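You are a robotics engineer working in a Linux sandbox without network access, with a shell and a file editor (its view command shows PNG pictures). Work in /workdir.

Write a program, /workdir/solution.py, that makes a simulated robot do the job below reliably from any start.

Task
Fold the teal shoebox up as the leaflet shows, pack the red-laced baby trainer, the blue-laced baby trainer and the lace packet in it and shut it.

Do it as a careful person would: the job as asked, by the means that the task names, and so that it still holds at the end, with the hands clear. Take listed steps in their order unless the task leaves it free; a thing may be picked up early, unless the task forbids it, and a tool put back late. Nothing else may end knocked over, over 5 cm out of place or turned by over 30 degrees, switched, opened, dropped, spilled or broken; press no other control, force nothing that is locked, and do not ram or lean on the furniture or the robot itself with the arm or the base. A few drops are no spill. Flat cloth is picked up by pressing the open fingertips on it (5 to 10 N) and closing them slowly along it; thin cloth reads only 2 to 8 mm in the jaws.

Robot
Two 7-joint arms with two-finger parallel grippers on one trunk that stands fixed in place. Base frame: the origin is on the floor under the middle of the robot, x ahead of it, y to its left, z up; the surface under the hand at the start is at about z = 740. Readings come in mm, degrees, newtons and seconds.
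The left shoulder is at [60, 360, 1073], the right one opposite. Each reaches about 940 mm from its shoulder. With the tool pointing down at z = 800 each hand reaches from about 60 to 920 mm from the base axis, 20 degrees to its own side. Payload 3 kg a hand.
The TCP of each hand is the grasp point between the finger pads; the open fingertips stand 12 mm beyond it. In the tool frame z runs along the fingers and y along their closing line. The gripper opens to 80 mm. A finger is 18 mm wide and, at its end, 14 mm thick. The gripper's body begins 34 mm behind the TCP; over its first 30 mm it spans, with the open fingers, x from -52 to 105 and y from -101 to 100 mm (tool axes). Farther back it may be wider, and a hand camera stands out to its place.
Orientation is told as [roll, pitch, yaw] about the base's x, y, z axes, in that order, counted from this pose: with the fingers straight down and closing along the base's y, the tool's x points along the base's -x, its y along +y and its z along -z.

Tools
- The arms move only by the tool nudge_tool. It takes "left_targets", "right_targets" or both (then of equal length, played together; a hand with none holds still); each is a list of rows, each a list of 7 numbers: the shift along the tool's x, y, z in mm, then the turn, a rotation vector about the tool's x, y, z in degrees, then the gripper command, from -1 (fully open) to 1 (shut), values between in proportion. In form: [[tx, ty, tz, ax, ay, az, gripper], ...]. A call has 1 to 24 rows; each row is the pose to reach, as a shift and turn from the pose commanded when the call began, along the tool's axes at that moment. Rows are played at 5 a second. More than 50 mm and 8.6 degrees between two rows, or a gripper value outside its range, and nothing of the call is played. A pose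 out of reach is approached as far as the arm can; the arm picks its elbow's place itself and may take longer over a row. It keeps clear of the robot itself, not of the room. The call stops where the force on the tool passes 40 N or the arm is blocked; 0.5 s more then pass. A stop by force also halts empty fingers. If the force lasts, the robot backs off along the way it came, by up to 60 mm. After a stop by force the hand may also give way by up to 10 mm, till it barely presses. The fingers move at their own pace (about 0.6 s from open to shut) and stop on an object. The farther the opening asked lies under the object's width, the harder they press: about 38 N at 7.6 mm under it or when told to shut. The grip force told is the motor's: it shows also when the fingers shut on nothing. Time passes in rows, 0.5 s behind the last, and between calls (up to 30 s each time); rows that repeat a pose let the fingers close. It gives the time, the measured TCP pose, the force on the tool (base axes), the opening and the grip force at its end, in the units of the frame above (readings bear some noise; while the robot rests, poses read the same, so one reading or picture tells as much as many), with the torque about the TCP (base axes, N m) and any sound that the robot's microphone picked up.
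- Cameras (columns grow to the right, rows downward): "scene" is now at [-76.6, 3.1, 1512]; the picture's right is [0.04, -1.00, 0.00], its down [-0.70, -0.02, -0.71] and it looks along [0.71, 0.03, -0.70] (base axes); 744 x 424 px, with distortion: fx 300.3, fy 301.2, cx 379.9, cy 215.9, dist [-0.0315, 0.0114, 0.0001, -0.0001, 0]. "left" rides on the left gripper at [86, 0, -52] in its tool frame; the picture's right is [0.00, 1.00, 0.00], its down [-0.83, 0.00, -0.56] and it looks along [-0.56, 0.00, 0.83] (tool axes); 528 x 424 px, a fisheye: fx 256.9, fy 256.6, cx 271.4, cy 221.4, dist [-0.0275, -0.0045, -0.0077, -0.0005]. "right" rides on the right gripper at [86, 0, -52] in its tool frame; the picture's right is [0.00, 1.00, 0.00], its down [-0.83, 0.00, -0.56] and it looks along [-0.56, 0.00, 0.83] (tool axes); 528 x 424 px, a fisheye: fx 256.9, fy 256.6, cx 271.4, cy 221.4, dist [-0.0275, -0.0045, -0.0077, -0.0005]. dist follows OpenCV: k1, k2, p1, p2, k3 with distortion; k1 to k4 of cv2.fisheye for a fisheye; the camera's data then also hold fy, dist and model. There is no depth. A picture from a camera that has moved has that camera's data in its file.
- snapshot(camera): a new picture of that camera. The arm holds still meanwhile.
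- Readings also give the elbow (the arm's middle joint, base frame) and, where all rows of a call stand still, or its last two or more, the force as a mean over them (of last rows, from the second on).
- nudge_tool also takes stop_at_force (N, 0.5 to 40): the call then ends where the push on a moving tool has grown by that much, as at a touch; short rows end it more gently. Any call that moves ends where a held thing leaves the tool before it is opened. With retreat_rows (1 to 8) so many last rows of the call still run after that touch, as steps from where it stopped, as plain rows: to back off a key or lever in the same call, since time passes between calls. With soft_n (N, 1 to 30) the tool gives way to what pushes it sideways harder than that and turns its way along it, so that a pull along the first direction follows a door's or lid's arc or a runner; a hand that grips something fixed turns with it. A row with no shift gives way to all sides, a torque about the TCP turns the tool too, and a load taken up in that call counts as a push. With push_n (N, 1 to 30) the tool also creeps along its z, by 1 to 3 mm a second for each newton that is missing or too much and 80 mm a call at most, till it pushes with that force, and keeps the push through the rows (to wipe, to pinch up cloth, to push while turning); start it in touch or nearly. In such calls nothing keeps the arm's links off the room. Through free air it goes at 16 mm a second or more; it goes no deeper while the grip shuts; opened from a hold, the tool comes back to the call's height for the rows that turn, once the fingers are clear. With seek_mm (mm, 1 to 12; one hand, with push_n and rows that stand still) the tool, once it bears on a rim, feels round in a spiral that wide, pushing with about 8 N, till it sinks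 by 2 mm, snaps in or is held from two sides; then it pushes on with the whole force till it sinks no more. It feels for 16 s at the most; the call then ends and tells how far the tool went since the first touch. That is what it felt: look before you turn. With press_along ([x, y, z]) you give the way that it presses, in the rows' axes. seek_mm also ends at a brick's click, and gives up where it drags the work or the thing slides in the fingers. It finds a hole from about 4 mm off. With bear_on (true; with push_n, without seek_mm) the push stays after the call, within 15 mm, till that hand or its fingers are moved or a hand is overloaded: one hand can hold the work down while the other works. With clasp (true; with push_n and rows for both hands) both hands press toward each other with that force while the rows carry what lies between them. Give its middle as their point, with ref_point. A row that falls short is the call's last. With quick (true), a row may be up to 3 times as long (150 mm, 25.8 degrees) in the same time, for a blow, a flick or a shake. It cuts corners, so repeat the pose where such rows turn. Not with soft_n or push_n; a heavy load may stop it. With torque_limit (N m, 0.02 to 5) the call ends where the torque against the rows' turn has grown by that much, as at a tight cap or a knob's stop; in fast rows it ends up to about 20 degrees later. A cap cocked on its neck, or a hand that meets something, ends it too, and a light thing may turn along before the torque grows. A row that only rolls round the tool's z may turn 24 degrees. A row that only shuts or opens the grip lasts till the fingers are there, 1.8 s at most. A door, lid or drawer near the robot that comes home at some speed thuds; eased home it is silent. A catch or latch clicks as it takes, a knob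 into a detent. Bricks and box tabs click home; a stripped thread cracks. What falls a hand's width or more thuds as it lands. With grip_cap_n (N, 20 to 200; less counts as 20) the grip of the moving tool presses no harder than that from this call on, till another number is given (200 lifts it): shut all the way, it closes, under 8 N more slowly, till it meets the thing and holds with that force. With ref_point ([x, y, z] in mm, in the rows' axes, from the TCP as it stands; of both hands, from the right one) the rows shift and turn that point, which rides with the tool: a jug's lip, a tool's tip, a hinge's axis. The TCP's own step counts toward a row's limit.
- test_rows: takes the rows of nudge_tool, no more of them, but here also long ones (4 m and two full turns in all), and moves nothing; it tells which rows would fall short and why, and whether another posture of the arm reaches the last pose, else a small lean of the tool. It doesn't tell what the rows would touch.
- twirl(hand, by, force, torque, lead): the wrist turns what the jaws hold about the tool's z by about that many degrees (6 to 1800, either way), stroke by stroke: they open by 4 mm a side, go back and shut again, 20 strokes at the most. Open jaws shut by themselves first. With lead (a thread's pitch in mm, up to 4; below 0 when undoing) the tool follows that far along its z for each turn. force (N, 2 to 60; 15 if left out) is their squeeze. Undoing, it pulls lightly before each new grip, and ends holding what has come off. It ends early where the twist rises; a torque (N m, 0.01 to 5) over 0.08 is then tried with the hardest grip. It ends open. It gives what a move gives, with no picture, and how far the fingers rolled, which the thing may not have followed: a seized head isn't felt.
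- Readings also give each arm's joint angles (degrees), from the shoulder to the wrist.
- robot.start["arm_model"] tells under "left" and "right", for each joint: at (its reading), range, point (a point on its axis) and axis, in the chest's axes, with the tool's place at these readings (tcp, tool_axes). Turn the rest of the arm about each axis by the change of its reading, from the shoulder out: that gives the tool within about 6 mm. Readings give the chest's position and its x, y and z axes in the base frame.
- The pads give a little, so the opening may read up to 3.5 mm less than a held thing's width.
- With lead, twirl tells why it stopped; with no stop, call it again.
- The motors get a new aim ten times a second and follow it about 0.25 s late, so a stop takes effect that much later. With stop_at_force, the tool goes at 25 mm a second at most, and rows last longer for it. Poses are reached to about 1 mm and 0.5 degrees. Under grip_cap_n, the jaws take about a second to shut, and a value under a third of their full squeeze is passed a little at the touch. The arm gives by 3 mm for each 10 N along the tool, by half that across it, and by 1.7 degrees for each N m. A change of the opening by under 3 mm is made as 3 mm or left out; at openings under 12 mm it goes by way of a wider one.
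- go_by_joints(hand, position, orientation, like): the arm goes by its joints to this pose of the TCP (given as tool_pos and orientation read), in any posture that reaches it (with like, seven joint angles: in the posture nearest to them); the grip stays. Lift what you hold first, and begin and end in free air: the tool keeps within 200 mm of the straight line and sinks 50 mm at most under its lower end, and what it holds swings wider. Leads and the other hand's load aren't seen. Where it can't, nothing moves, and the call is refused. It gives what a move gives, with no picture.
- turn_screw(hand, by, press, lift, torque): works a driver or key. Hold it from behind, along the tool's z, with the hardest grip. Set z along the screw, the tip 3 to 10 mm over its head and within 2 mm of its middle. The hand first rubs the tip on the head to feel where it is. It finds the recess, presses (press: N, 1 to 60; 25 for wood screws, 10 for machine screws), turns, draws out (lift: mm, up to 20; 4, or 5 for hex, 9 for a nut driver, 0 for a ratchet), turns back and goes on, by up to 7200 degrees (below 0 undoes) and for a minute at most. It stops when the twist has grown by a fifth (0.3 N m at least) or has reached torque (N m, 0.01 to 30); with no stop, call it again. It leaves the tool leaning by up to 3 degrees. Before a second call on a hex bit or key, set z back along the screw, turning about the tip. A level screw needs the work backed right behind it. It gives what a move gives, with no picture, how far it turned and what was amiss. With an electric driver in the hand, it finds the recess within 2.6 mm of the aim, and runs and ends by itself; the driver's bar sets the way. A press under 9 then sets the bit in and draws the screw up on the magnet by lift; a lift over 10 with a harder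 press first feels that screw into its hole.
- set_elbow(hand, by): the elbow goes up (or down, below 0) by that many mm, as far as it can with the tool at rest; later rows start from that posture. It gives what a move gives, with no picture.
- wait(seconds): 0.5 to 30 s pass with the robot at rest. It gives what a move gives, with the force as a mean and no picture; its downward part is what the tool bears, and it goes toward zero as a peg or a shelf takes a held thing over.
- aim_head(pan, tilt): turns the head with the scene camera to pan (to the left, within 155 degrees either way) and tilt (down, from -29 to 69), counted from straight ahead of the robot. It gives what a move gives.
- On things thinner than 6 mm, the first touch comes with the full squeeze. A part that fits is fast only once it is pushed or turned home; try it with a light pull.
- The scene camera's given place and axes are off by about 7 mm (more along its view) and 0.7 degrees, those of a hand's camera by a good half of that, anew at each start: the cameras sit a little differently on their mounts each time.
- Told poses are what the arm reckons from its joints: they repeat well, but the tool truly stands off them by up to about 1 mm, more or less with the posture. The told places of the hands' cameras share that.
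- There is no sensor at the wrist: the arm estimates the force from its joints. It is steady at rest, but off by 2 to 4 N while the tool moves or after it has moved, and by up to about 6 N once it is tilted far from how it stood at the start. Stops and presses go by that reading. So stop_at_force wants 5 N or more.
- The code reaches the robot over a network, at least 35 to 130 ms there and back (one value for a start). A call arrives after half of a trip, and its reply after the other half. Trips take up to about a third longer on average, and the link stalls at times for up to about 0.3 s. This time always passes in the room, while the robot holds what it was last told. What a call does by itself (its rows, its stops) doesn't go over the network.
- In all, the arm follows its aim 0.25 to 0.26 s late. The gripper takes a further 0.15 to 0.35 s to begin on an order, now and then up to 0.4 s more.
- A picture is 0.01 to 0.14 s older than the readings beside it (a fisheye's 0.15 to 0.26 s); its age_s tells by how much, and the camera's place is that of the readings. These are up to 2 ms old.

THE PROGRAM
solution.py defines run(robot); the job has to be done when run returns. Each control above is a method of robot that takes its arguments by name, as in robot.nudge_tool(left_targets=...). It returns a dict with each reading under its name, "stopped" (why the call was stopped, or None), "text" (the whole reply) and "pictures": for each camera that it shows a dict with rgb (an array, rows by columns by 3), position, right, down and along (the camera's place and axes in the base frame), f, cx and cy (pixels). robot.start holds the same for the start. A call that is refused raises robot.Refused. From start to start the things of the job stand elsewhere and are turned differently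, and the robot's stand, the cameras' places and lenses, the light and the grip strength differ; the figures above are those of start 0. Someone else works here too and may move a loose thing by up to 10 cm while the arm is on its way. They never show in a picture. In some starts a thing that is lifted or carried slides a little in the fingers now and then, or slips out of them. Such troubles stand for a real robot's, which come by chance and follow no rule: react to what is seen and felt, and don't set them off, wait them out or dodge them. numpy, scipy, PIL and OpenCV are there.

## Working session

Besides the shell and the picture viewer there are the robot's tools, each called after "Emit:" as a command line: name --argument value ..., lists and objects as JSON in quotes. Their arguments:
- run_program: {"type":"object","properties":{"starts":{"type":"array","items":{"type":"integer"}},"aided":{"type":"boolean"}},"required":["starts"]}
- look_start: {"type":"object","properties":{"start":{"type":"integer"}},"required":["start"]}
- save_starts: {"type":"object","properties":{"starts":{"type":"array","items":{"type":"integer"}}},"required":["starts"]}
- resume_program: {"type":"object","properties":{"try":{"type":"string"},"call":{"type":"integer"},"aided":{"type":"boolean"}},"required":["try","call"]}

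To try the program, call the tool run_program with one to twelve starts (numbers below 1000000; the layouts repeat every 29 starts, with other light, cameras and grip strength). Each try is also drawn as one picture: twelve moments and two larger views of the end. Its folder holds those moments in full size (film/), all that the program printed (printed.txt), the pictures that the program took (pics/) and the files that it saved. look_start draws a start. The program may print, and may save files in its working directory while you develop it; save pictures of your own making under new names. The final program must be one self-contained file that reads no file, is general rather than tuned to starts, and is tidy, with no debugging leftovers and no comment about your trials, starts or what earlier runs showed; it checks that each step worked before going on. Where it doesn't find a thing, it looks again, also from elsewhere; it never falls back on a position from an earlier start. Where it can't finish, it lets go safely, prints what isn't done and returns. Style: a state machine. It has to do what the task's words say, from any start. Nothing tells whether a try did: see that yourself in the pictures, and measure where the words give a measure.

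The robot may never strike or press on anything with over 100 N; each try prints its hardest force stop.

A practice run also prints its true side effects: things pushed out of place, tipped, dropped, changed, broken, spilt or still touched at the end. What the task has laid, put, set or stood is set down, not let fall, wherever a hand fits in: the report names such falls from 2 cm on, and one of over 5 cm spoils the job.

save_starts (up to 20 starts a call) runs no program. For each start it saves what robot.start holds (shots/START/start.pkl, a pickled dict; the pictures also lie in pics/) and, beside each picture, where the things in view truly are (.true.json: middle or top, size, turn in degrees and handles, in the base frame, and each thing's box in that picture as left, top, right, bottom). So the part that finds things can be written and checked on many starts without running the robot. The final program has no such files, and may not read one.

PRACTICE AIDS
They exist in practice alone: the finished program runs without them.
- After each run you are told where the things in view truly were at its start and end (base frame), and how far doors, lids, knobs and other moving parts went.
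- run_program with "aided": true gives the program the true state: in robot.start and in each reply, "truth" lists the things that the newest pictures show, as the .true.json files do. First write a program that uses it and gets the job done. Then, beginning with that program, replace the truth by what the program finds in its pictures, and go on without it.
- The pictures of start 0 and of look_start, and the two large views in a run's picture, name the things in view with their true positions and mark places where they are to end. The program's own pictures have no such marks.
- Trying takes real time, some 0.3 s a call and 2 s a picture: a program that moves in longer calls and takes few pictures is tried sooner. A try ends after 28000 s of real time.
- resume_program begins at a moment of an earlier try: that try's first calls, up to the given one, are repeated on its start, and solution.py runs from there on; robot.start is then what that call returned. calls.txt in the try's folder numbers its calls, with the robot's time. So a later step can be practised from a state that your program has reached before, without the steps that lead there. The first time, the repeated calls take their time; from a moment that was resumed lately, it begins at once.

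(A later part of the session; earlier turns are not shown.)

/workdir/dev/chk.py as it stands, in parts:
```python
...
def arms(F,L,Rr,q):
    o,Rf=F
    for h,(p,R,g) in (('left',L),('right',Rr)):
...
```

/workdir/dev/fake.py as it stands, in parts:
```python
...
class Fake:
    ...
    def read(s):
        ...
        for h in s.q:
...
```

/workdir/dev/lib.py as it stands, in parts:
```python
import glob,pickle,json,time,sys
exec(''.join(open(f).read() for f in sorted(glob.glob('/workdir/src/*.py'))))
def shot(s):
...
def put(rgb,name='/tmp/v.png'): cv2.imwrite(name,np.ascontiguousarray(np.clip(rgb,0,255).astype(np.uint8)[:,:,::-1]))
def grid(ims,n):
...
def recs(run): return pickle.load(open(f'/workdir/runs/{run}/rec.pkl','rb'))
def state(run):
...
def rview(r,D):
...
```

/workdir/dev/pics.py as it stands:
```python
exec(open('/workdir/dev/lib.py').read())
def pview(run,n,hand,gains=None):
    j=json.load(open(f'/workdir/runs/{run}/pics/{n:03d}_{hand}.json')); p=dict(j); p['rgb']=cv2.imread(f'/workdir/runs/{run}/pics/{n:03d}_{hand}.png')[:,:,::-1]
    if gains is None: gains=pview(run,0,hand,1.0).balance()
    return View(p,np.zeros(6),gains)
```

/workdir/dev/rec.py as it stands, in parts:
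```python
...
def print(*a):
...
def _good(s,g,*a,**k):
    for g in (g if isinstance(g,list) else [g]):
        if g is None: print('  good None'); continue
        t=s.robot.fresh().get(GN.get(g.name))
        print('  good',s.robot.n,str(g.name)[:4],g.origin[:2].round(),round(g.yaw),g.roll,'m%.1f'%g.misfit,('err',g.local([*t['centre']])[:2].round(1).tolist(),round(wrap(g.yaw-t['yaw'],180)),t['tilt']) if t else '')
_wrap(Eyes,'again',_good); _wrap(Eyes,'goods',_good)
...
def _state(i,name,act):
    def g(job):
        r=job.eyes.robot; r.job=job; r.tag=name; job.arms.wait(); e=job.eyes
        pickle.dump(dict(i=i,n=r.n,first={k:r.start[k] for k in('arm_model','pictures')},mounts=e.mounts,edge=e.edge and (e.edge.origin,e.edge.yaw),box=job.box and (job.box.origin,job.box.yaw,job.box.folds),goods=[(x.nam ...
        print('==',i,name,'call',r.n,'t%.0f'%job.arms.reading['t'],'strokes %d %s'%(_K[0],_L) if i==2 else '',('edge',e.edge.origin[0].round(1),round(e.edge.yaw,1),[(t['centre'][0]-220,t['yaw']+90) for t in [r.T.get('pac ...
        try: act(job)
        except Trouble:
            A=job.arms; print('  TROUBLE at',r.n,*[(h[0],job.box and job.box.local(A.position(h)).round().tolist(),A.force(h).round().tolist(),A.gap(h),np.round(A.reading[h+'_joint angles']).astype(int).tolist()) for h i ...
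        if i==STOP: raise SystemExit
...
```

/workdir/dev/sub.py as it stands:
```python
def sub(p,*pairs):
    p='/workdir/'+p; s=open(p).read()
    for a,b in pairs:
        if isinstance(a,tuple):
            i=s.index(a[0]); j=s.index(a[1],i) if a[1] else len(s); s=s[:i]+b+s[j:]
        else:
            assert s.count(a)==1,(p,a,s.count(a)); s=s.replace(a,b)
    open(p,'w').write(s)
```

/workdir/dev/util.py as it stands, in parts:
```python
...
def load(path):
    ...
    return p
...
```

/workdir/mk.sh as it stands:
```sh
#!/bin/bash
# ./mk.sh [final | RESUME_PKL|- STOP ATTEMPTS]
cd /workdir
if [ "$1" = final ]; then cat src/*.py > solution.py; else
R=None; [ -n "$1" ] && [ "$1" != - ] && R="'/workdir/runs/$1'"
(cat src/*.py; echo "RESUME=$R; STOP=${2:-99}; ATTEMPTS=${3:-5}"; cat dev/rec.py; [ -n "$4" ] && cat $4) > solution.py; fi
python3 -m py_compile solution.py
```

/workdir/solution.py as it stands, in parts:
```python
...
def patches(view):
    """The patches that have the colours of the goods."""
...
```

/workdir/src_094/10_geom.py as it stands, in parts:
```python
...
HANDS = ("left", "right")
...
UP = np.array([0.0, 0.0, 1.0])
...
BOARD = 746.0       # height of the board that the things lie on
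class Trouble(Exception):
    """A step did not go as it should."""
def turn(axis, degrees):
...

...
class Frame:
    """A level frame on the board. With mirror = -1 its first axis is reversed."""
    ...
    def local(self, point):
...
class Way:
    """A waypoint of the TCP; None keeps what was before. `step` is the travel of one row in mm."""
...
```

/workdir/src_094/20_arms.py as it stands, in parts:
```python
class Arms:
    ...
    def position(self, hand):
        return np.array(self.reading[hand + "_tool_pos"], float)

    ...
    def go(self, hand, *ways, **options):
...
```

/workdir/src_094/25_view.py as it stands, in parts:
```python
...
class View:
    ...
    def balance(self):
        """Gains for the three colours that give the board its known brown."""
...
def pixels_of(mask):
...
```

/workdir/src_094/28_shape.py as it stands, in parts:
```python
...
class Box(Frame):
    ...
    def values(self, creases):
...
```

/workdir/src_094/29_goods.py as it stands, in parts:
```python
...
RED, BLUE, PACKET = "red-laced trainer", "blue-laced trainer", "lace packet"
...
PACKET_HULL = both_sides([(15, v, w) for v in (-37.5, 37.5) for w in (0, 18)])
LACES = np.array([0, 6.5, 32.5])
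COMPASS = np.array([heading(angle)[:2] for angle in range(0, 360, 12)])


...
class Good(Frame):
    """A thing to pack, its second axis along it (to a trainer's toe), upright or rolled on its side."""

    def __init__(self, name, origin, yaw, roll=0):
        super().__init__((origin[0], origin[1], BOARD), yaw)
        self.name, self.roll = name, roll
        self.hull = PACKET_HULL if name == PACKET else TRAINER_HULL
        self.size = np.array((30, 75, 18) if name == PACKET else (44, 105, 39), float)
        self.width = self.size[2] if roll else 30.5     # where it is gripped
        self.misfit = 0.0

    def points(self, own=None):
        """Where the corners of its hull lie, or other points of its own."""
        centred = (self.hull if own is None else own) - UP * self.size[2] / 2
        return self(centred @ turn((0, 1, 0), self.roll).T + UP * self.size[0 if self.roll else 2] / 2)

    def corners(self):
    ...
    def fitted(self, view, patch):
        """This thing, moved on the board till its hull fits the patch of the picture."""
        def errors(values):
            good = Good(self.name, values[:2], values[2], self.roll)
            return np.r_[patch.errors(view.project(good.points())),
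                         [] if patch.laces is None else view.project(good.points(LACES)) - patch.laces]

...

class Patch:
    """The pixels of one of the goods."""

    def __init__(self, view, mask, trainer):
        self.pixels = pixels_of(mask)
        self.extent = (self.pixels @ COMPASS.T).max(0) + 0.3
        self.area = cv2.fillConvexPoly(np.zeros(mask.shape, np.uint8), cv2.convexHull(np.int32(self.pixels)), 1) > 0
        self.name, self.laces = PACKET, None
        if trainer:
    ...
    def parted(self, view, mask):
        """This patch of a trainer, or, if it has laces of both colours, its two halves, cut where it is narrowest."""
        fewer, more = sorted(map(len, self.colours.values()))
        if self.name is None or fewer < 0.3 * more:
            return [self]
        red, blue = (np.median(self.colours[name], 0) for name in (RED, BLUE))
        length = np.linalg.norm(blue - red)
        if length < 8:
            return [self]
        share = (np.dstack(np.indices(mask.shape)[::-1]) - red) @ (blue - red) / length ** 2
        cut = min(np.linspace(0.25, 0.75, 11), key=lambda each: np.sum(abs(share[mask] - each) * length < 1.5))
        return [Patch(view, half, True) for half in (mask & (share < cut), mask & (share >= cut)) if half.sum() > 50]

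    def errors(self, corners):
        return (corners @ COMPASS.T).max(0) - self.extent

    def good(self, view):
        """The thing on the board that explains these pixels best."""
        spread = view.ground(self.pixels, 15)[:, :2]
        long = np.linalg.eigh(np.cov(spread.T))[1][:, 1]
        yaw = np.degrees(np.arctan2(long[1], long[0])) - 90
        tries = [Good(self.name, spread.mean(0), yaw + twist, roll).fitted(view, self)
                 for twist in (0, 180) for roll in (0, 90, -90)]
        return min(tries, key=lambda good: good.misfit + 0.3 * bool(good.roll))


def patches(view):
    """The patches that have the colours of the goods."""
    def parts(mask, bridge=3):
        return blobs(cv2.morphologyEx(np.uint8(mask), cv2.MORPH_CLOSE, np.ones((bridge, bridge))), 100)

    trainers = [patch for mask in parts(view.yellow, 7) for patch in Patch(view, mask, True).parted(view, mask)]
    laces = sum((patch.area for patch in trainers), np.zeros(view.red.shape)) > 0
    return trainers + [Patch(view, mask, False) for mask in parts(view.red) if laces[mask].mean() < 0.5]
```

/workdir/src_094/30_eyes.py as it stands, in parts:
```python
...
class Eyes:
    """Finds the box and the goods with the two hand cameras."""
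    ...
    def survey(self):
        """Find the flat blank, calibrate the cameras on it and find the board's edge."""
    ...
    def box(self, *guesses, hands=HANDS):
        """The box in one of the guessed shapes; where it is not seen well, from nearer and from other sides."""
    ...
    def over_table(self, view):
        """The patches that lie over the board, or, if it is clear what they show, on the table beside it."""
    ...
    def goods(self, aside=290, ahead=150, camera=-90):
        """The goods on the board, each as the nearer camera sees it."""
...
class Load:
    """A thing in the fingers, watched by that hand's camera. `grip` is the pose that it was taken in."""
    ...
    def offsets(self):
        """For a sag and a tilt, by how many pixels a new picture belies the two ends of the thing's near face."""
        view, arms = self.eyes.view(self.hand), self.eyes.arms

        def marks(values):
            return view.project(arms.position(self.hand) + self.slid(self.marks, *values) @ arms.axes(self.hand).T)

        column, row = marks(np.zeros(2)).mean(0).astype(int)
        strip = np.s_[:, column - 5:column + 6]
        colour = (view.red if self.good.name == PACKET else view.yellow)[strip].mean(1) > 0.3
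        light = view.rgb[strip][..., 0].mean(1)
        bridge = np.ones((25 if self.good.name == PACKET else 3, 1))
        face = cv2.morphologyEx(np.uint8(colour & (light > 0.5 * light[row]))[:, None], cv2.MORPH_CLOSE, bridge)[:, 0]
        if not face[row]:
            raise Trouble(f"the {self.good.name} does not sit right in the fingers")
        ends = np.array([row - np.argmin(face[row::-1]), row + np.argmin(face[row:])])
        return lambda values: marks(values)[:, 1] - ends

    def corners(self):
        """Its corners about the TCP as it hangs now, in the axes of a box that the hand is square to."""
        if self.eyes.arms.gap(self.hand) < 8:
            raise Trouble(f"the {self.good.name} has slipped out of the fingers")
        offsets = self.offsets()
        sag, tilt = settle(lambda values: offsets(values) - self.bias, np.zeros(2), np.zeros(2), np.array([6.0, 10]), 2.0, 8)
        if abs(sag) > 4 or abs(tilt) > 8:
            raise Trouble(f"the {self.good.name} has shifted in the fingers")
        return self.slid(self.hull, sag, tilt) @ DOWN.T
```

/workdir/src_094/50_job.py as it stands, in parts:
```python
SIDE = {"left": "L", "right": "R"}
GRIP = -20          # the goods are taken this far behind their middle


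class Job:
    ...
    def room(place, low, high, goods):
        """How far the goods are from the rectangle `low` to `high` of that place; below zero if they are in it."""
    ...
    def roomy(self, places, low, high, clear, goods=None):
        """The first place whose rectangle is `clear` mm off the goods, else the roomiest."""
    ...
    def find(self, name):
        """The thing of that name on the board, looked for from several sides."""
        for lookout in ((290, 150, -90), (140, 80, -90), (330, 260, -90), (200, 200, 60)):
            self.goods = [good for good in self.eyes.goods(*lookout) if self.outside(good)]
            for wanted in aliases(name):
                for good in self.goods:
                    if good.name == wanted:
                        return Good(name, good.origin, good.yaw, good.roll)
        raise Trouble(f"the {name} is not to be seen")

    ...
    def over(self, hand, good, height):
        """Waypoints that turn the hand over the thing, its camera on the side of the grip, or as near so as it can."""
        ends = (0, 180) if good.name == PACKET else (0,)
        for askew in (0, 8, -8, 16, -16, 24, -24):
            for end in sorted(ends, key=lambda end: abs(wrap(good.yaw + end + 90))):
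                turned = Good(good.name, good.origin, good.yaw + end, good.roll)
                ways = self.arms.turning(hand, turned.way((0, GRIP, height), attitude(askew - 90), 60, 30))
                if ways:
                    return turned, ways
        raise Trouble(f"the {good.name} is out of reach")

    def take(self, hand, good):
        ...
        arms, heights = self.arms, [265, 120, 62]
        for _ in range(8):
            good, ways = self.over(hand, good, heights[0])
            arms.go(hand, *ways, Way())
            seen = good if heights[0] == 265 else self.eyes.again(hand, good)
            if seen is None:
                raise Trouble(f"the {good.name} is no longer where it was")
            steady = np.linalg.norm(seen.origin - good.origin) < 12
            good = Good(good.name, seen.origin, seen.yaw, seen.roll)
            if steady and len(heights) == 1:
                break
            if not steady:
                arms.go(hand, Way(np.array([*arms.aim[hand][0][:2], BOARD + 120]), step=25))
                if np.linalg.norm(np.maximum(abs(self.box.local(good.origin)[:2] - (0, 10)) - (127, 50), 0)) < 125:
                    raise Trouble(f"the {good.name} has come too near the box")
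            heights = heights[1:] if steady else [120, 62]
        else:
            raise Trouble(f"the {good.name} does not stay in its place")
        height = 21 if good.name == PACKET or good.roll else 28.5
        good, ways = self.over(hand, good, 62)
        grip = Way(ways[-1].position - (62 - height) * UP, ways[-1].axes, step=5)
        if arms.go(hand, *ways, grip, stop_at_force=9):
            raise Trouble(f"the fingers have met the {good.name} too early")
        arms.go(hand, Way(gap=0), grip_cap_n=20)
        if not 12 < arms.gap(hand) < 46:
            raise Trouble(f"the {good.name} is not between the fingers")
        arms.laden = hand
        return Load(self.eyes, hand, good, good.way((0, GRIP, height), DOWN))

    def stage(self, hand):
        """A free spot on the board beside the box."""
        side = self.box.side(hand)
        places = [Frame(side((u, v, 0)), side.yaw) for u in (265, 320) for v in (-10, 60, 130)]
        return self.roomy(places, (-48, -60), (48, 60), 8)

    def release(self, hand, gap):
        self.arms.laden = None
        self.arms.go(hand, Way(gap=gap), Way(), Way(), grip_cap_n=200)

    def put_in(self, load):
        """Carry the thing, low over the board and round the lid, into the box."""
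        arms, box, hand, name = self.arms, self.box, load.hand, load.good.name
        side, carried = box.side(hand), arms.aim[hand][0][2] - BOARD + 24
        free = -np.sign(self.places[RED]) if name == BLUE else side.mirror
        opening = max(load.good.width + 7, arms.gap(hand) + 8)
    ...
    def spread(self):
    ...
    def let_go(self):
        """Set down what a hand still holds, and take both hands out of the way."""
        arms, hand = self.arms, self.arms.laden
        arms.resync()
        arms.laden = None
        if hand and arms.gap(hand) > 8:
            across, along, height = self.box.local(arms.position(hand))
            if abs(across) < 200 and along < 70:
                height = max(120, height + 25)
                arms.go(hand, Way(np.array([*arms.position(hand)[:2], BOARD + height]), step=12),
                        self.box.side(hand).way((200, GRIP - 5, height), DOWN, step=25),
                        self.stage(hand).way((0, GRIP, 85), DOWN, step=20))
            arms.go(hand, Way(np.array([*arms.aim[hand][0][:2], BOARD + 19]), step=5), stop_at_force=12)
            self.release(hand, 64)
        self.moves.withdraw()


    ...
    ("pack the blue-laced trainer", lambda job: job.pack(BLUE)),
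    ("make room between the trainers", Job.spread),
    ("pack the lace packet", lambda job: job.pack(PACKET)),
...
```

```bash
cd /workdir; cat > /tmp/p.py <<'E'
exec(open('dev/sub.py').read())
sub('src/29_goods.py',
 ('''upright or rolled on its side."""

    def __init__(self, name, origin, yaw, roll=0):''','''level or not.

    `lie` tells by how much it is rolled on its side, and by how much pitched, as when an end rests on something.
    """

    def __init__(self, name, origin, yaw, lie=(0, 0)):'''),
 ('''        self.name, self.roll = name, roll
''','''        self.name, self.lie = name, lie
        self.roll, self.pitch = lie
'''),
 ('self.size[2] if roll else','self.size[2] if self.roll else'),
 ('''        return self(centred @ turn((0, 1, 0), self.roll).T + UP * self.size[0 if self.roll else 2] / 2)
''','''        height = self.size[0 if self.roll else 2] / 2 + 45 * abs(np.sin(np.radians(self.pitch)))
        return self(centred @ (turn((1, 0, 0), self.pitch) @ turn((0, 1, 0), self.roll)).T + height * UP)

    def grip_height(self):
        slope = np.sin(np.radians(self.pitch))
        return (21 if self.name == PACKET or self.roll else 28.5) + 45 * abs(slope) + GRIP * slope
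'''),
 ('''            good = Good(self.name, values[:2], values[2], self.roll)
            return''','''            good = Good(self.name, values[:2], values[2], self.lie)
            return'''),
 ('''        good = Good(self.name, values[:2], values[2], self.roll)
        good.misfit''','''        good = Good(self.name, values[:2], values[2], self.lie)
        good.misfit'''),
 ('LACES = np.array([0, 6.5, 32.5])\n','LACES = np.array([0, 6.5, 32.5])\nGRIP = -20          # the goods are taken this far behind their middle\n'),
 (('        tries = [Good(self.name, spread.mean(0)','\n\ndef patches'),'''
        def tries(*lies):
            return [Good(self.name, spread.mean(0), yaw + twist, lie).fitted(view, self) for twist in (0, 180) for lie in lies]

        level = min(tries((0, 0), (90, 0), (-90, 0)), key=lambda good: good.misfit + 0.3 * bool(good.roll))
        if level.misfit < 2.5 or self.name == PACKET:
            return level
        return min(level, *tries((0, 17), (0, -17)), key=lambda good: good.misfit + 1.2 * bool(good.pitch))
'''))
sub('src/30_eyes.py',
 (('        colour = (view.red if','        if not face[row]'),'''        colour, dimmest, bridge = (view.red, 0, 25) if self.good.name == PACKET else (view.yellow, 0.5, 3)
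        light = view.rgb[strip][..., 0].mean(1)
        face = np.uint8((colour[strip].mean(1) > 0.3) & (light > dimmest * light[row]))
        face = cv2.morphologyEx(face[:, None], cv2.MORPH_CLOSE, np.ones((bridge, 1)))[:, 0]
'''),
 ('abs(tilt) > 8:','abs(tilt) > (15 if self.good.name == PACKET else 8):'))
sub('src/50_job.py',
 ('GRIP = -20          # the goods are taken this far behind their middle\n',''),
 ('Good(name, good.origin, good.yaw, good.roll)','Good(name, good.origin, good.yaw, good.lie)'),
 ('good.yaw + end, good.roll)','good.yaw + end, good.lie)'),
 ('seen.yaw, seen.roll)','seen.yaw, seen.lie)'),
 ('        height = 21 if good.name == PACKET or good.roll else 28.5\n','        height = good.grip_height()\n'),
 ('''        arms.laden = hand
        return Load(''','''        arms.laden = hand
        if good.pitch:
            self.goods.append(good)
            raise Trouble(f"the {good.name} rests on something and has to be set down level first")
        return Load('''),
 (('    def stage(self, hand):','    def release'),'''    def stage(self, hand):
        """Waypoints that carry what the hand holds over a free spot of the board, unless it is over one."""
        side, here = self.box.side(hand), Frame(self.arms.position(hand), 0)
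        across, along, height = side.local(here.origin)
        at_box = abs(across) < 200 and along < 70
        if not at_box and self.room(here, (0, 0), (0, 0), self.goods) > 80:
            return []
        places = [Frame(side((u, v, 0)), 0) for u in (265, 320) for v in (-10, 60, 130, 200)]
        place = side.local(self.roomy(places, (0, 0), (0, 0), 85).origin)
        height = max(120, height + 25) if at_box else max(85, height)
        round_lid = [(200, GRIP - 5, height)] if at_box else [(265, 130, height)] * int(along > 130)
        return [Way(side((across, along, height)), step=12), *(Way(side(point), step=25) for point in round_lid),
                Way(side((*place[:2], 85)), step=20)]

'''),
 (('            across, along, height = self.box.local(arms.position(hand))','            arms.go(hand, Way(np.array([*arms.aim[hand][0][:2], BOARD + 19'),'''            arms.go(hand, *self.stage(hand), Way())
'''))
sub('dev/rec.py',('x.yaw,x.roll) for x in job.goods','x.yaw,x.lie) for x in job.goods'),('round(g.yaw),g.roll,','round(g.yaw),g.lie,'))
E
python3 /tmp/p.py; grep -n "roll" src/50_job.py src/30_eyes.py; sed -n '/def let_go/,/withdraw/p' src/50_job.py; cat >> dev/pics.py <<'E'
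def rebuild(run):
    """mounts, edge of a final-build run from its pictures"""
    import os
    fs=sorted(f for f in os.listdir(f'/workdir/runs/{run}/pics') if f.endswith('.png') and not f.startswith('000') and 'scene' not in f)
    e=Eyes.__new__(Eyes); e.mounts={h:np.zeros(6) for h in HANDS}; e.gains={h:pview(run,0,h,1.0).balance() for h in HANDS}; it=iter(fs)
    def get(n,h):
        v=pview(run,n,h,e.gains[h]); v.mount=e.mounts[h]; return v
    def view(h):
        f=next(it); assert h in f; return get(int(f.split('_')[0]),h)
    e.view=view; e.views_over=lambda *a,**k:[view(h) for h in HANDS]; e.get=get
    e.survey(); return e
E
python3 - <<'E'
exec(open('/workdir/dev/pics.py').read())
e=rebuild('094_start1019'); print(e.mounts,e.edge.origin,e.edge.yaw)
for n,h in ((399,'left'),(400,'right'),(404,'right'),(422,'right'),(373,'right'),(375,'right')):
    v=e.get(n,h)
    for p in e.over_table(v):
        g=p.good(v); print(n,str(g.name)[:4],g.origin[:2].round(),round(g.yaw),g.lie,round(g.misfit,1))
pickle.dump(dict(mounts=e.mounts,edge=(e.edge.origin,e.edge.yaw)),open('/tmp/r1019.pkl','wb'))
E
```

```text
src/50_job.py:128:        self.moves.roll_side(hand, self.box)
src/50_job.py:380:    ("roll and lock the right wall", lambda job: job.side_wall("right")),
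src/50_job.py:381:    ("roll and lock the left wall", lambda job: job.side_wall("left")),
    def let_go(self):
        """Set down what a hand still holds, and take both hands out of the way."""
        arms, hand = self.arms, self.arms.laden
        arms.resync()
        arms.laden = None
        if hand and arms.gap(hand) > 8:
            arms.go(hand, *self.stage(hand), Way())
            arms.go(hand, Way(np.array([*arms.aim[hand][0][:2], BOARD + 19]), step=5), stop_at_force=12)
            self.release(hand, 64)
        self.moves.withdraw()
{'left': array([ 3.43671577,  3.0387506 ,  4.24287336,  0.13326576, -0.19914458,
        0.41694408]), 'right': array([ 4.07196258, -3.52692411, -6.98086086, -0.04929251,  0.17546114,
        0.26975251])} [387.88042945   0.         746.        ] -0.4441968506187379
399 red- [468.  65.] -89 (0, 0) 1.1
399 lace [ 437. -185.] -7 (0, 0) 4.9
400 blue [ 458. -227.] -88 (0, 0) 1.3
400 red- [468.  73.] -97 (0, 0) 1.3
400 lace [ 440. -171.] -13 (0, 0) 8.1
404 red- [ 449. -230.] -92 (0, -17) 6.2
404 blue [ 505. -249.] 28 (90, 0) 18.1
404 red- [462.  51.] -156 (0, 17) 1.8
404 lace [ 434. -192.] 165 (0, 0) 2.8
422 red- [ 445. -231.] -103 (0, -17) 7.7
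422 blue [ 508. -244.] 38 (90, 0) 16.7
422 red- [463.  51.] -157 (0, 17) 2.0
422 lace [ 435. -193.] -14 (0, 0) 2.7
373 blue [ 675. -168.] 65 (0, 0) 0.7
375 blue [ 676. -168.] 64 (0, 0) 0.7
375 lace [ 428. -173.] -105 (0, 0) 3.6
```

```bash
cd /workdir; cat > /tmp/p.py <<'E'
exec(open('dev/sub.py').read())
sub('src/29_goods.py',
 (('class Patch:','        fewer, more'),'''def filled(mask):
    return cv2.fillConvexPoly(np.zeros(mask.shape, np.uint8), cv2.convexHull(np.int32(pixels_of(mask))), 1) > 0


class Patch:
    """The pixels of the packet, or, given the masks of the laces' colours, of a trainer."""

    def __init__(self, mask, masks=None):
        self.mask, self.masks, self.pixels, self.area = mask, masks, pixels_of(mask), filled(mask)
        self.extent = (self.pixels @ COMPASS.T).max(0) + 0.3
        self.name, self.laces = PACKET, None
        if masks:
            self.colours = {name: pixels_of(colour & self.area) for name, colour in masks.items()}
            name = max(self.colours, key=lambda key: len(self.colours[key]))
            shown = len(self.colours[name]) > 0.01 * self.area.sum()
            self.name, self.laces = (name, self.colours[name].mean(0)) if shown else (None, None)

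    def parted(self):
        """This patch of a trainer, or, if it has laces of both colours, its two halves, cut where it is narrowest."""
'''),
 (('        share = (np.dstack','    def errors(self, corners)'),'''        share = (np.dstack(np.indices(self.mask.shape)[::-1]) - red) @ (blue - red) / length ** 2
        cut = min(np.linspace(0.25, 0.75, 11), key=lambda each: np.sum(abs(share[self.mask] - each) * length < 1.5))
        return [Patch(half, self.masks) for half in (self.mask & (share < cut), self.mask & (share >= cut)) if half.sum() > 50]

'''))
s=open('src/29_goods.py').read(); s=s[:s.index('    trainers = [patch for mask')]+'''    def union(masks):
        return sum(masks, np.zeros(view.red.shape)) > 0

    def red_beside(areas):
        covered = union(areas)
        return [mask for mask in parts(view.red) if covered[mask].mean() < 0.5]

    uppers = parts(view.yellow, 7)
    masks = {RED: view.red & ~union(red_beside(map(filled, uppers))), BLUE: view.blue}
    trainers = [patch for mask in uppers for patch in Patch(mask, masks).parted()]
    return trainers + [Patch(mask) for mask in red_beside(patch.area for patch in trainers)]
'''
open('src/29_goods.py','w').write(s)
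E
python3 /tmp/p.py; cat > /tmp/t.py <<'E'
exec(open('/workdir/dev/pics.py').read())
e=rebuild('094_start1019')
for n,h in ((400,'right'),(404,'right'),(422,'right'),(441,'right')):
    v=e.get(n,h)
    for p in e.over_table(v):
        g=p.good(v); print(n,str(g.name)[:4],g.origin[:2].round(),round(g.yaw),g.lie,round(g.misfit,1))
E
python3 /tmp/t.py; cat > /tmp/u.py <<'E'
import sys
src=sys.argv[1]
exec(open('/workdir/dev/lib.py').read().replace('/workdir/src/',f'/workdir/{src}/'))
out={}
for d in sorted(glob.glob('/workdir/runs/08[349]_start*')):
    run=d.split('/')[-1]; D=state(run); e=Eyes.__new__(Eyes); e.edge=Frame(*D['edge'])
    for r in recs(run):
        if r['tag'].startswith(('pack','make room')) and 'held' not in r:
            v=rview(r,D); out[run,r['n']]=[(p.name,len(p.pixels),(lambda g:(getattr(g,'lie',(g.roll,0)),round(g.misfit,1),g.origin[:2].round().tolist()))(p.good(v)) if 'box' not in r and r['reading'][r['hand']+'_tool_pos'][2]<900 else None) for p in e.over_table(v)]
pickle.dump(out,open(f'/tmp/u_{src}.pkl','wb'))
E
(python3 /tmp/u.py src & python3 /tmp/u.py src_094; wait); python3 - <<'E'
import pickle
a,b=(pickle.load(open(f'/tmp/u_{s}.pkl','rb')) for s in('src_094','src')); n=0
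for k in a:
    if [x[:2] for x in a[k]]!=[x[:2] for x in b[k]]: print('NAME',k,[(str(x[0])[:4],x[1]) for x in a[k]],[(str(x[0])[:4],x[1]) for x in b[k]])
    else:
        for x,y in zip(a[k],b[k]):
            if x[2] and x[2][0]!=y[2][0]:
                n+=1
                if y[2][1]<4 and abs(y[2][2][1])>130: print('LIE',k,str(x[0])[:4],x[2],y[2])
print(len(a),n)
E
```

```text
400 blue [ 458. -227.] -88 (0, 0) 1.3
400 red- [468.  73.] -97 (0, 0) 1.3
400 lace [ 440. -171.] -13 (0, 0) 8.1
404 red- [ 449. -231.] -92 (0, -17) 6.3
404 blue [ 505. -249.] 28 (90, 0) 18.1
404 red- [462.  51.] -156 (0, 17) 1.8
404 lace [ 434. -192.] 165 (0, 0) 2.8
422 red- [ 445. -231.] -103 (0, -17) 7.7
422 blue [ 508. -244.] 38 (90, 0) 16.7
422 red- [463.  51.] -157 (0, 17) 2.0
422 lace [ 435. -193.] -14 (0, 0) 2.7
441 red- [ 443. -231.] -105 (0, -17) 8.1
441 blue [ 507. -244.] 39 (90, 0) 16.6
441 red- [470.  75.] 27 (0, 0) 3.2
441 lace [ 434. -193.] -14 (0, 0) 2.9
NAME ('083_start37', 316) [('red-', 6059), ('lace', 218)] [('None', 6059), ('lace', 218)]
NAME ('083_start38', 289) [('red-', 646), ('None', 6130), ('lace', 207)] [('None', 6776), ('lace', 207)]
NAME ('083_start38', 420) [('blue', 1288), ('red-', 1139), ('lace', 1428)] [('blue', 1288), ('None', 1139), ('lace', 1428)]
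NAME ('083_start40', 297) [('red-', 837), ('None', 6299), ('lace', 246)] [('None', 7136), ('lace', 246)]
NAME ('083_start43', 283) [('red-', 691), ('None', 5378), ('lace', 225)] [('None', 6069), ('lace', 225)]
NAME ('083_start43', 386) [('blue', 1260), ('red-', 1089), ('lace', 1420)] [('blue', 1260), ('None', 1089), ('lace', 1420)]
NAME ('083_start43', 387) [('red-', 1221), ('blue', 301), ('blue', 397), ('lace', 1234)] [('red-', 1221), ('blue', 698), ('lace', 1234)]
NAME ('083_start45', 394) [('blue', 1198), ('red-', 1061), ('lace', 1389)] [('blue', 1198), ('None', 1061), ('lace', 1389)]
NAME ('084_start48', 317) [('red-', 932), ('None', 4449), ('lace', 198)] [('None', 5381), ('lace', 198)]
NAME ('084_start52', 300) [('red-', 6183), ('lace', 168)] [('None', 6183), ('lace', 168)]
NAME ('084_start53', 315) [('red-', 7267), ('lace', 242)] [('None', 7267), ('lace', 242)]
NAME ('084_start53', 438) [('red-', 1303), ('blue', 1296), ('lace', 1366)] [('None', 1303), ('blue', 1296), ('lace', 1366)]
NAME ('084_start54', 377) [('blue', 1243), ('red-', 1170), ('lace', 1435)] [('blue', 1243), ('None', 1170), ('lace', 1435)]
NAME ('089_start50', 303) [('red-', 779), ('blue', 5452), ('lace', 269)] [('blue', 825), ('blue', 5406), ('lace', 269)]
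NAME ('089_start50', 406) [('blue', 1270), ('red-', 1152), ('lace', 1332)] [('blue', 1270), ('None', 1152), ('lace', 1332)]
NAME ('089_start59', 400) [('blue', 1260), ('red-', 1134), ('lace', 1358)] [('blue', 1260), ('None', 1134), ('lace', 1358)]
NAME ('089_start60', 367) [('blue', 1235), ('red-', 1023), ('lace', 1303)] [('blue', 1235), ('None', 1023), ('lace', 1303)]
NAME ('089_start61', 381) [('blue', 1206), ('red-', 926), ('lace', 1400)] [('blue', 1206), ('None', 926), ('lace', 1400)]
545 2
```

```bash
cd /workdir; python3 - <<'E'
exec(open('/workdir/dev/pics.py').read())
ims=[]
def show(v,sl):
    a=np.clip(v.rgb*1.3,0,255).astype(np.uint8); b=a//3
    b[v.yellow]=(200,200,0); b[v.red]=(255,0,0); b[v.blue]=(0,90,255)
    for p in patches(v):
        if p.name!=PACKET: cv2.polylines(b,[cv2.convexHull(np.int32(p.pixels))],True,(255,255,255),1)
    return [cv2.resize(x[sl],(300,300),interpolation=cv2.INTER_NEAREST) for x in (a,b)]
v=pview('094_start1019',404,'right'); ims+=show(v,np.s_[150:300,215:365])
for run,n in (('089_start50',303),('089_start59',400),('084_start53',315)):
    D=state(run); r=[r for r in recs(run) if r['n']==n][0]; v=rview(r,D); c=max((p for p in patches(v) if p.name!=PACKET),key=lambda p:len(p.pixels)).pixels.mean(0).astype(int)
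    ims+=show(v,np.s_[max(0,c[1]-85):c[1]+85,c[0]-85:c[0]+85])
put(grid(ims,4))
E
```

```text
(no output)
```

View /tmp/v.png

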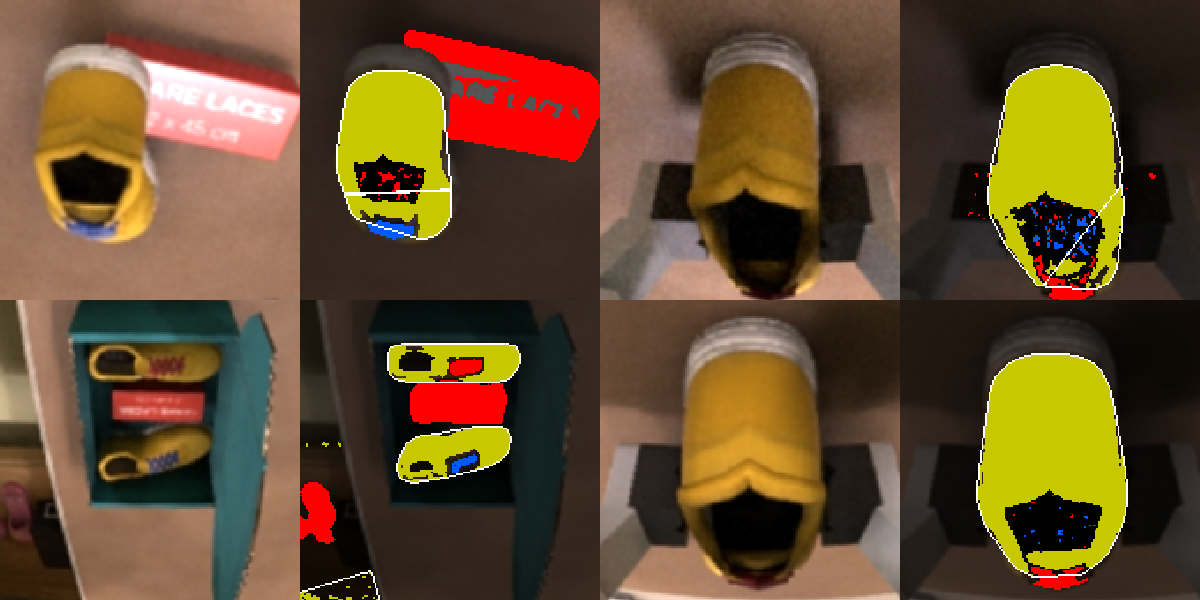

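```bash
cd /workdir; cat > /tmp/p.py <<'E'
exec(open('dev/sub.py').read())
s=open('src/29_goods.py').read(); s=s[:s.index('    def union(masks)')]+'''    lit = cv2.blur(view.rgb.max(2), (3, 3)) > LIT
    masks = {RED: view.red & lit, BLUE: view.blue & lit}
    trainers = [patch for mask in parts(view.yellow, 7) for patch in Patch(mask, masks).parted()]
    laces = sum((patch.area for patch in trainers), np.zeros(view.red.shape)) > 0
    return trainers + [Patch(mask) for mask in parts(view.red) if laces[mask].mean() < 0.5]
'''
s=s.replace('''def filled(mask):
    return cv2.fillConvexPoly(np.zeros(mask.shape, np.uint8), cv2.convexHull(np.int32(pixels_of(mask))), 1) > 0


''','').replace('''        self.mask, self.masks, self.pixels, self.area = mask, masks, pixels_of(mask), filled(mask)
''','''        self.mask, self.masks, self.pixels = mask, masks, pixels_of(mask)
        self.area = cv2.fillConvexPoly(np.zeros(mask.shape, np.uint8), cv2.convexHull(np.int32(self.pixels)), 1) > 0
''').replace('GRIP = -20 ','LIT = 20            # darker pixels, as inside a trainer, have no colour but noise\nGRIP = -20 ')
open('src/29_goods.py','w').write(s)
E
python3 /tmp/p.py; python3 /tmp/t.py; python3 /tmp/u.py src; python3 - <<'E'
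import pickle
a,b=(pickle.load(open(f'/tmp/u_{s}.pkl','rb')) for s in('src_094','src')); n=0
for k in a:
    if [x[:2] for x in a[k]]!=[x[:2] for x in b[k]]: print('NAME',k[0][-7:],k[1],*[(str(x[0])[:4],x[1]) for x in a[k]],'->',*[(str(x[0])[:4],x[1]) for x in b[k]])
    else:
        for x,y in zip(a[k],b[k]):
            if x[2] and x[2][0]!=y[2][0]:
                n+=1
                if y[2][1]<4 and abs(y[2][2][1])>130: print('LIE',k,str(x[0])[:4],x[2],y[2])
print(len(a),n)
E
python3 - <<'E'
exec(open('/workdir/dev/pics.py').read())
B={'true':[],'false':[]}
for d in sorted(glob.glob('/workdir/runs/08[349]_start*')):
    run=d.split('/')[-1]; D=state(run); e=Eyes.__new__(Eyes); e.edge=Frame(*D['edge']); lo=[];hi=[]
    for r in recs(run):
        if r['tag'].startswith(('pack the blue','make room')) and 'box' in r:
            v=rview(r,D); L=cv2.blur(v.rgb.max(2),(3,3))
            for p in e.over_table(v):
                if p.name in(RED,BLUE): lo.append(np.median(L[(v.red if p.name==RED else v.blue)&p.area]))
    print(run[-2:],int(min(lo or [0])),end='; ')
E
```

```text
400 blue [ 458. -227.] -88 (0, 0) 1.3
400 red- [468.  73.] -97 (0, 0) 1.3
400 lace [ 440. -171.] -13 (0, 0) 8.1
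404 blue [ 461. -229.] -86 (0, -17) 0.9
404 red- [462.  51.] -156 (0, 17) 1.8
404 lace [ 434. -192.] 165 (0, 0) 2.8
422 blue [ 461. -229.] -86 (0, -17) 1.0
422 red- [463.  51.] -157 (0, 17) 2.0
422 lace [ 435. -193.] -14 (0, 0) 2.7
441 blue [ 460. -229.] -86 (0, -17) 1.0
441 red- [470.  75.] 27 (0, 0) 3.2
441 lace [ 434. -193.] -14 (0, 0) 2.9
NAME start37 316 ('red-', 6059) ('lace', 218) -> ('None', 6059) ('lace', 218)
NAME start38 289 ('red-', 646) ('None', 6130) ('lace', 207) -> ('None', 6776) ('lace', 207)
NAME start38 316 ('red-', 682) ('None', 6338) -> ('None', 7020)
NAME start40 297 ('red-', 837) ('None', 6299) ('lace', 246) -> ('None', 7136) ('lace', 246)
NAME start40 340 ('blue', 6104) ('lace', 847) -> ('None', 6104) ('lace', 847)
NAME start43 283 ('red-', 691) ('None', 5378) ('lace', 225) -> ('None', 6069) ('lace', 225)
NAME start48 317 ('red-', 932) ('None', 4449) ('lace', 198) -> ('None', 5381) ('lace', 198)
NAME start52 300 ('red-', 6183) ('lace', 168) -> ('None', 6183) ('lace', 168)
NAME start53 315 ('red-', 7267) ('lace', 242) -> ('None', 7267) ('lace', 242)
NAME start53 348 ('None', 5192) ('blue', 873) ('lace', 365) -> ('None', 6065) ('lace', 365)
NAME start57 257 ('red-', 5540) ('red-', 135) -> ('red-', 5540)
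NAME start50 303 ('red-', 779) ('blue', 5452) ('lace', 269) -> ('None', 6231) ('lace', 269)
NAME start59 339 ('blue', 5495) -> ('None', 5495)
545 2
37 73; 38 64; 40 83; 42 65; 43 78; 45 74; 47 54; 48 65; 50 0; 52 68; 53 55; 54 50; 56 57; 57 92; 50 83; 59 72; 60 75; 61 51; 63 52; 64 67; 
```

Emit:
save_starts --starts '[1019]'

```text
shots/1019: start.pkl, pics/000_scene.true.json, pics/000_right.true.json, pics/000_left.true.json
```

```bash
cd /workdir; sed -i 's/^LIT = 20 /LIT = 25 /' src/29_goods.py; python3 - <<'E'
exec(open('/workdir/dev/pics.py').read())
R=pickle.load(open('/tmp/r1019.pkl','rb')); st=pickle.load(open('shots/1019/start.pkl','rb'))
folds={"front":90,"back":91,"lid":3,"tuck":9,**{s+n:90 for s in 'LR' for n in ("fe","be","out","top","in")}}
pickle.dump(dict(i=8,n=338,first={k:st[k] for k in('arm_model','pictures')},mounts=R['mounts'],edge=R['edge'],box=((466,34,746),-90,folds),goods=[],places={RED:-34},aims={},clicks=0),open('runs/094_start1019/state_338.pkl','wb'))
E
./mk.sh 094_start1019/state_338.pkl 99 7
```

```text
(no output)
```

Emit:
resume_program --try "094_start1019" --call 360 --aided true

```text
start 1019: the program ran to its end; ended at 949 s after 169 calls; force stops 0; side effects: none; picture: runs/096_start1019/film.png
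truly, at the start (base frame, mm): teal shoebox middle [531.0, 37.0, 747.0], turned -90.0 degrees; red-laced baby trainer middle [706.0, 297.0, 766.0], turned 153.0 degrees; teal shoebox inside top [535.0, 37.0, 748.0], turned -90.0 degrees; blue-laced baby trainer middle [674.0, -168.0, 766.0], turned 63.0 degrees; lace packet middle [442.0, -220.0, 755.0], turned 2.0 degrees; teal shoebox left inner wall middle [531.0, 213.0, 747.0], turned to -0.0 degrees (shut 90.0, open 0.0); teal shoebox left back ear middle [614.0, 145.0, 747.0], turned to 0.0 degrees (shut 90.0, open 0.0); teal shoebox left wall top middle [531.0, 182.0, 747.0], turned to -0.0 degrees (shut 90.0, open 0.0); teal shoebox left lid wing middle [701.0, 136.0, 747.0], turned to 0.0 degrees (shut 90.0, open 0.0); teal shoebox left outer wall middle [531.0, 152.0, 747.0], turned to 0.0 degrees (shut 90.0, open 0.0); teal shoebox right inner wall middle [530.0, -138.0, 747.0], turned to -0.0 degrees (shut 90.0, open 0.0); teal shoebox right wall top middle [530.0, -108.0, 747.0], turned to -0.0 degrees (shut 90.0, open 0.0); teal shoebox right outer wall middle [530.0, -77.0, 747.0], turned to 0.0 degrees (shut 90.0, open 0.0); teal shoebox right back ear middle [613.0, -71.0, 747.0], turned to 0.0 degrees (shut 90.0, open 0.0); teal shoebox left front ear middle [448.0, 145.0, 747.0], turned to -0.0 degrees (shut 90.0, open 0.0); teal shoebox right front ear middle [448.0, -71.0, 747.0], turned to -0.0 degrees (shut 90.0, open 0.0)
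truly, at the end (base frame, mm): teal shoebox right wall top middle [515.0, -90.0, 804.0], turned to 88.4 degrees (shut 90.0, open 0.0); teal shoebox left wall top middle [498.0, 77.0, 804.0], turned to 87.6 degrees (shut 90.0, open 0.0); teal shoebox right lid wing middle [513.0, -82.0, 781.0], turned to 93.0 degrees (shut 90.0, open 0.0); teal shoebox left lid wing middle [498.0, 67.0, 781.0], turned to 99.9 degrees (shut 90.0, open 0.0); teal shoebox right outer wall middle [515.0, -92.0, 776.0], turned to 89.6 degrees (shut 90.0, open 0.0); teal shoebox right inner wall middle [515.0, -87.0, 776.0], turned to 91.7 degrees (shut 90.0, open 0.0); teal shoebox left outer wall middle [497.0, 79.0, 776.0], turned to 89.6 degrees (shut 90.0, open 0.0); teal shoebox left inner wall middle [498.0, 75.0, 776.0], turned to 92.6 degrees (shut 90.0, open 0.0); teal shoebox lid middle [507.0, -6.0, 802.0], turned to 91.3 degrees (shut 90.0, open 0.0); teal shoebox front wall middle [450.0, -12.0, 775.0], turned to 89.4 degrees (shut 90.0, open 0.0); teal shoebox back wall middle [562.0, -1.0, 776.0], turned to 90.8 degrees (shut 90.0, open 0.0); packing kit board middle [606.0, 37.0, 743.0], turned -90.0 degrees
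truly, parts that move: teal shoebox left inner wall turns from 90 (shut) to 0 (open) degrees: -0 at the start, -0 to 106 on the way, 92.6 at the end; teal shoebox left back ear turns from 90 (shut) to 0 (open) degrees: 0 at the start, -36.7 to 164 on the way, 89.5 at the end; teal shoebox left wall top turns from 90 (shut) to 0 (open) degrees: -0 at the start, -0.1 to 103.8 on the way, 87.6 at the end; teal shoebox left lid wing turns from 90 (shut) to 0 (open) degrees: 0 at the start, 0 to 172 on the way, 99.9 at the end; teal shoebox left outer wall turns from 90 (shut) to 0 (open) degrees: 0 at the start, -2 to 90.5 on the way, 89.6 at the end; teal shoebox right inner wall turns from 90 (shut) to 0 (open) degrees: -0 at the start, -0 to 100.4 on the way, 91.7 at the end; teal shoebox right wall top turns from 90 (shut) to 0 (open) degrees: -0 at the start, -0.1 to 103.4 on the way, 88.4 at the end; teal shoebox right outer wall turns from 90 (shut) to 0 (open) degrees: 0 at the start, -2.9 to 90.5 on the way, 89.6 at the end
, [9, -7, 0, 136, 0, 51, 8]) ('r', [267.0, -23.0, 48.0], [-2.0, -1.0, 0.0], 23.7, [18, 14, 1, 154, -1, 12, 23])
Trying to pack the blue-laced trainer: the blue-laced trainer rests on something and has to be set down level first.
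   TEXT 357 stopped in row 14 (right hand): the force on the tool changed by as much as was asked; the commanded pose now 
  box 366 [468.  34.] -90.8 ('err', [1.7, 0.2], -0.8) m0.030 back=91 lid=2/3 tuck=9/10
== 8 pack the blue-laced trainer call 367 t694  
  at_box blue None ([263, 151, 20], -1, 0)
  at_box blue None ([263, 151, 20], -1, 0)
  good 373 lace [ 436. -194.] 168 (0, 0) m0.6 ('err', [0.2, 0.1], -1, 0)
  good 373 blue [ 615. -231.] -90 (0, 0) m0.6 ('err', [-0.3, 0.4], 2, 0)
  good 373 red- [467.  66.] -89 (0, 0) m1.1 ('err', [-2.2, 0.9], 1, 0)
  good 377 blue [ 614. -231.] -91 (0, 0) m0.8 ('err', [0.4, 1.1], 1, 0)
  good 379 blue [ 613. -231.] -91 (0, 0) m0.6 ('err', [0.4, 1.7], 1, 0)
  box 398 [469.  34.] -89.9 ('err', [1.9, -0.4], 0.1) m0.046 back=91 lid=1/3 tuck=9/10
  at_box blue [[35, -36, 26], [35, 32, 14]] ([35, 1, 22], -3, 0)
== 9 make room between the trainers call 399 t739  
  box 411 [471.  31.] -88.5 ('err', [2.0, 0.4], -0.5) m0.047 back=91 lid=2/3 tuck=9/10
  at_box red- [[-46, -35, 29], [-41, 33, 15]] ([-46, 1, 22], -3, 0)
  at_box blue [[49, -36, 36], [46, 35, 19]] ([50, 2, 22], 4, 0)
== 10 pack the lace packet call 412 t765  
  at_box lace None ([224, -41, 9], 78, 0)
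  at_box lace None ([224, -41, 9], 78, 0)
  good 418 lace [ 436. -194.] 169 (0, 0) m0.5 ('err', [0.2, 0.1], 0, 0)
  good 418 red- [472.  82.] -100 (0, 0) m1.5 ('err', [4.7, 0.2], -8, 0)
  good 418 blue [473. -24.] -81 (0, 0) m1.8 ('err', [-4.5, 1.3], 4, 0)
  box 427 [493.  99.] -90.9 ('err', [2.2, -0.3], 0.1) m0.043 back=91 lid=2/3 tuck=10/10
  good 431 lace [ 436. -194.] 169 (0, 0) m0.4 ('err', [-0.4, 0.0], 0, 0)
  good 433 lace [ 436. -194.] 169 (0, 0) m0.3 ('err', [-0.4, 0.1], 0, 0)
  box 452 [493.  98.] -90.9 ('err', [2.2, -0.5], 0.1) m0.049 back=91 lid=2/3 tuck=9/10
  at_box lace [[4, -23, 13], [2, 28, 11]] ([3, 2, 11], 0, 0)
== 11 fold the wings in call 453 t834  
  box 463 [494.  -0.] -90.7 ('err', [1.6, -0.0], -0.7) m0.047 back=92 lid=1/3 tuck=9/10
  box 482 [500.  -5.] -88.1 ('err', [2.6, 0.6], -1.1) m0.051 back=92/89 lid=-2/0 tuck=6/5 Lwing=167/172 Rwing=92/93
== 12 shut the lid call 483 t898  
  box 507 [508.  -6.] -84.3 ('err', [1.7, -0.1], -0.3) m0.038 lid=88 back=92 Lwing=100/100 Rwing=92/93
The box is folded, packed and shut.
```

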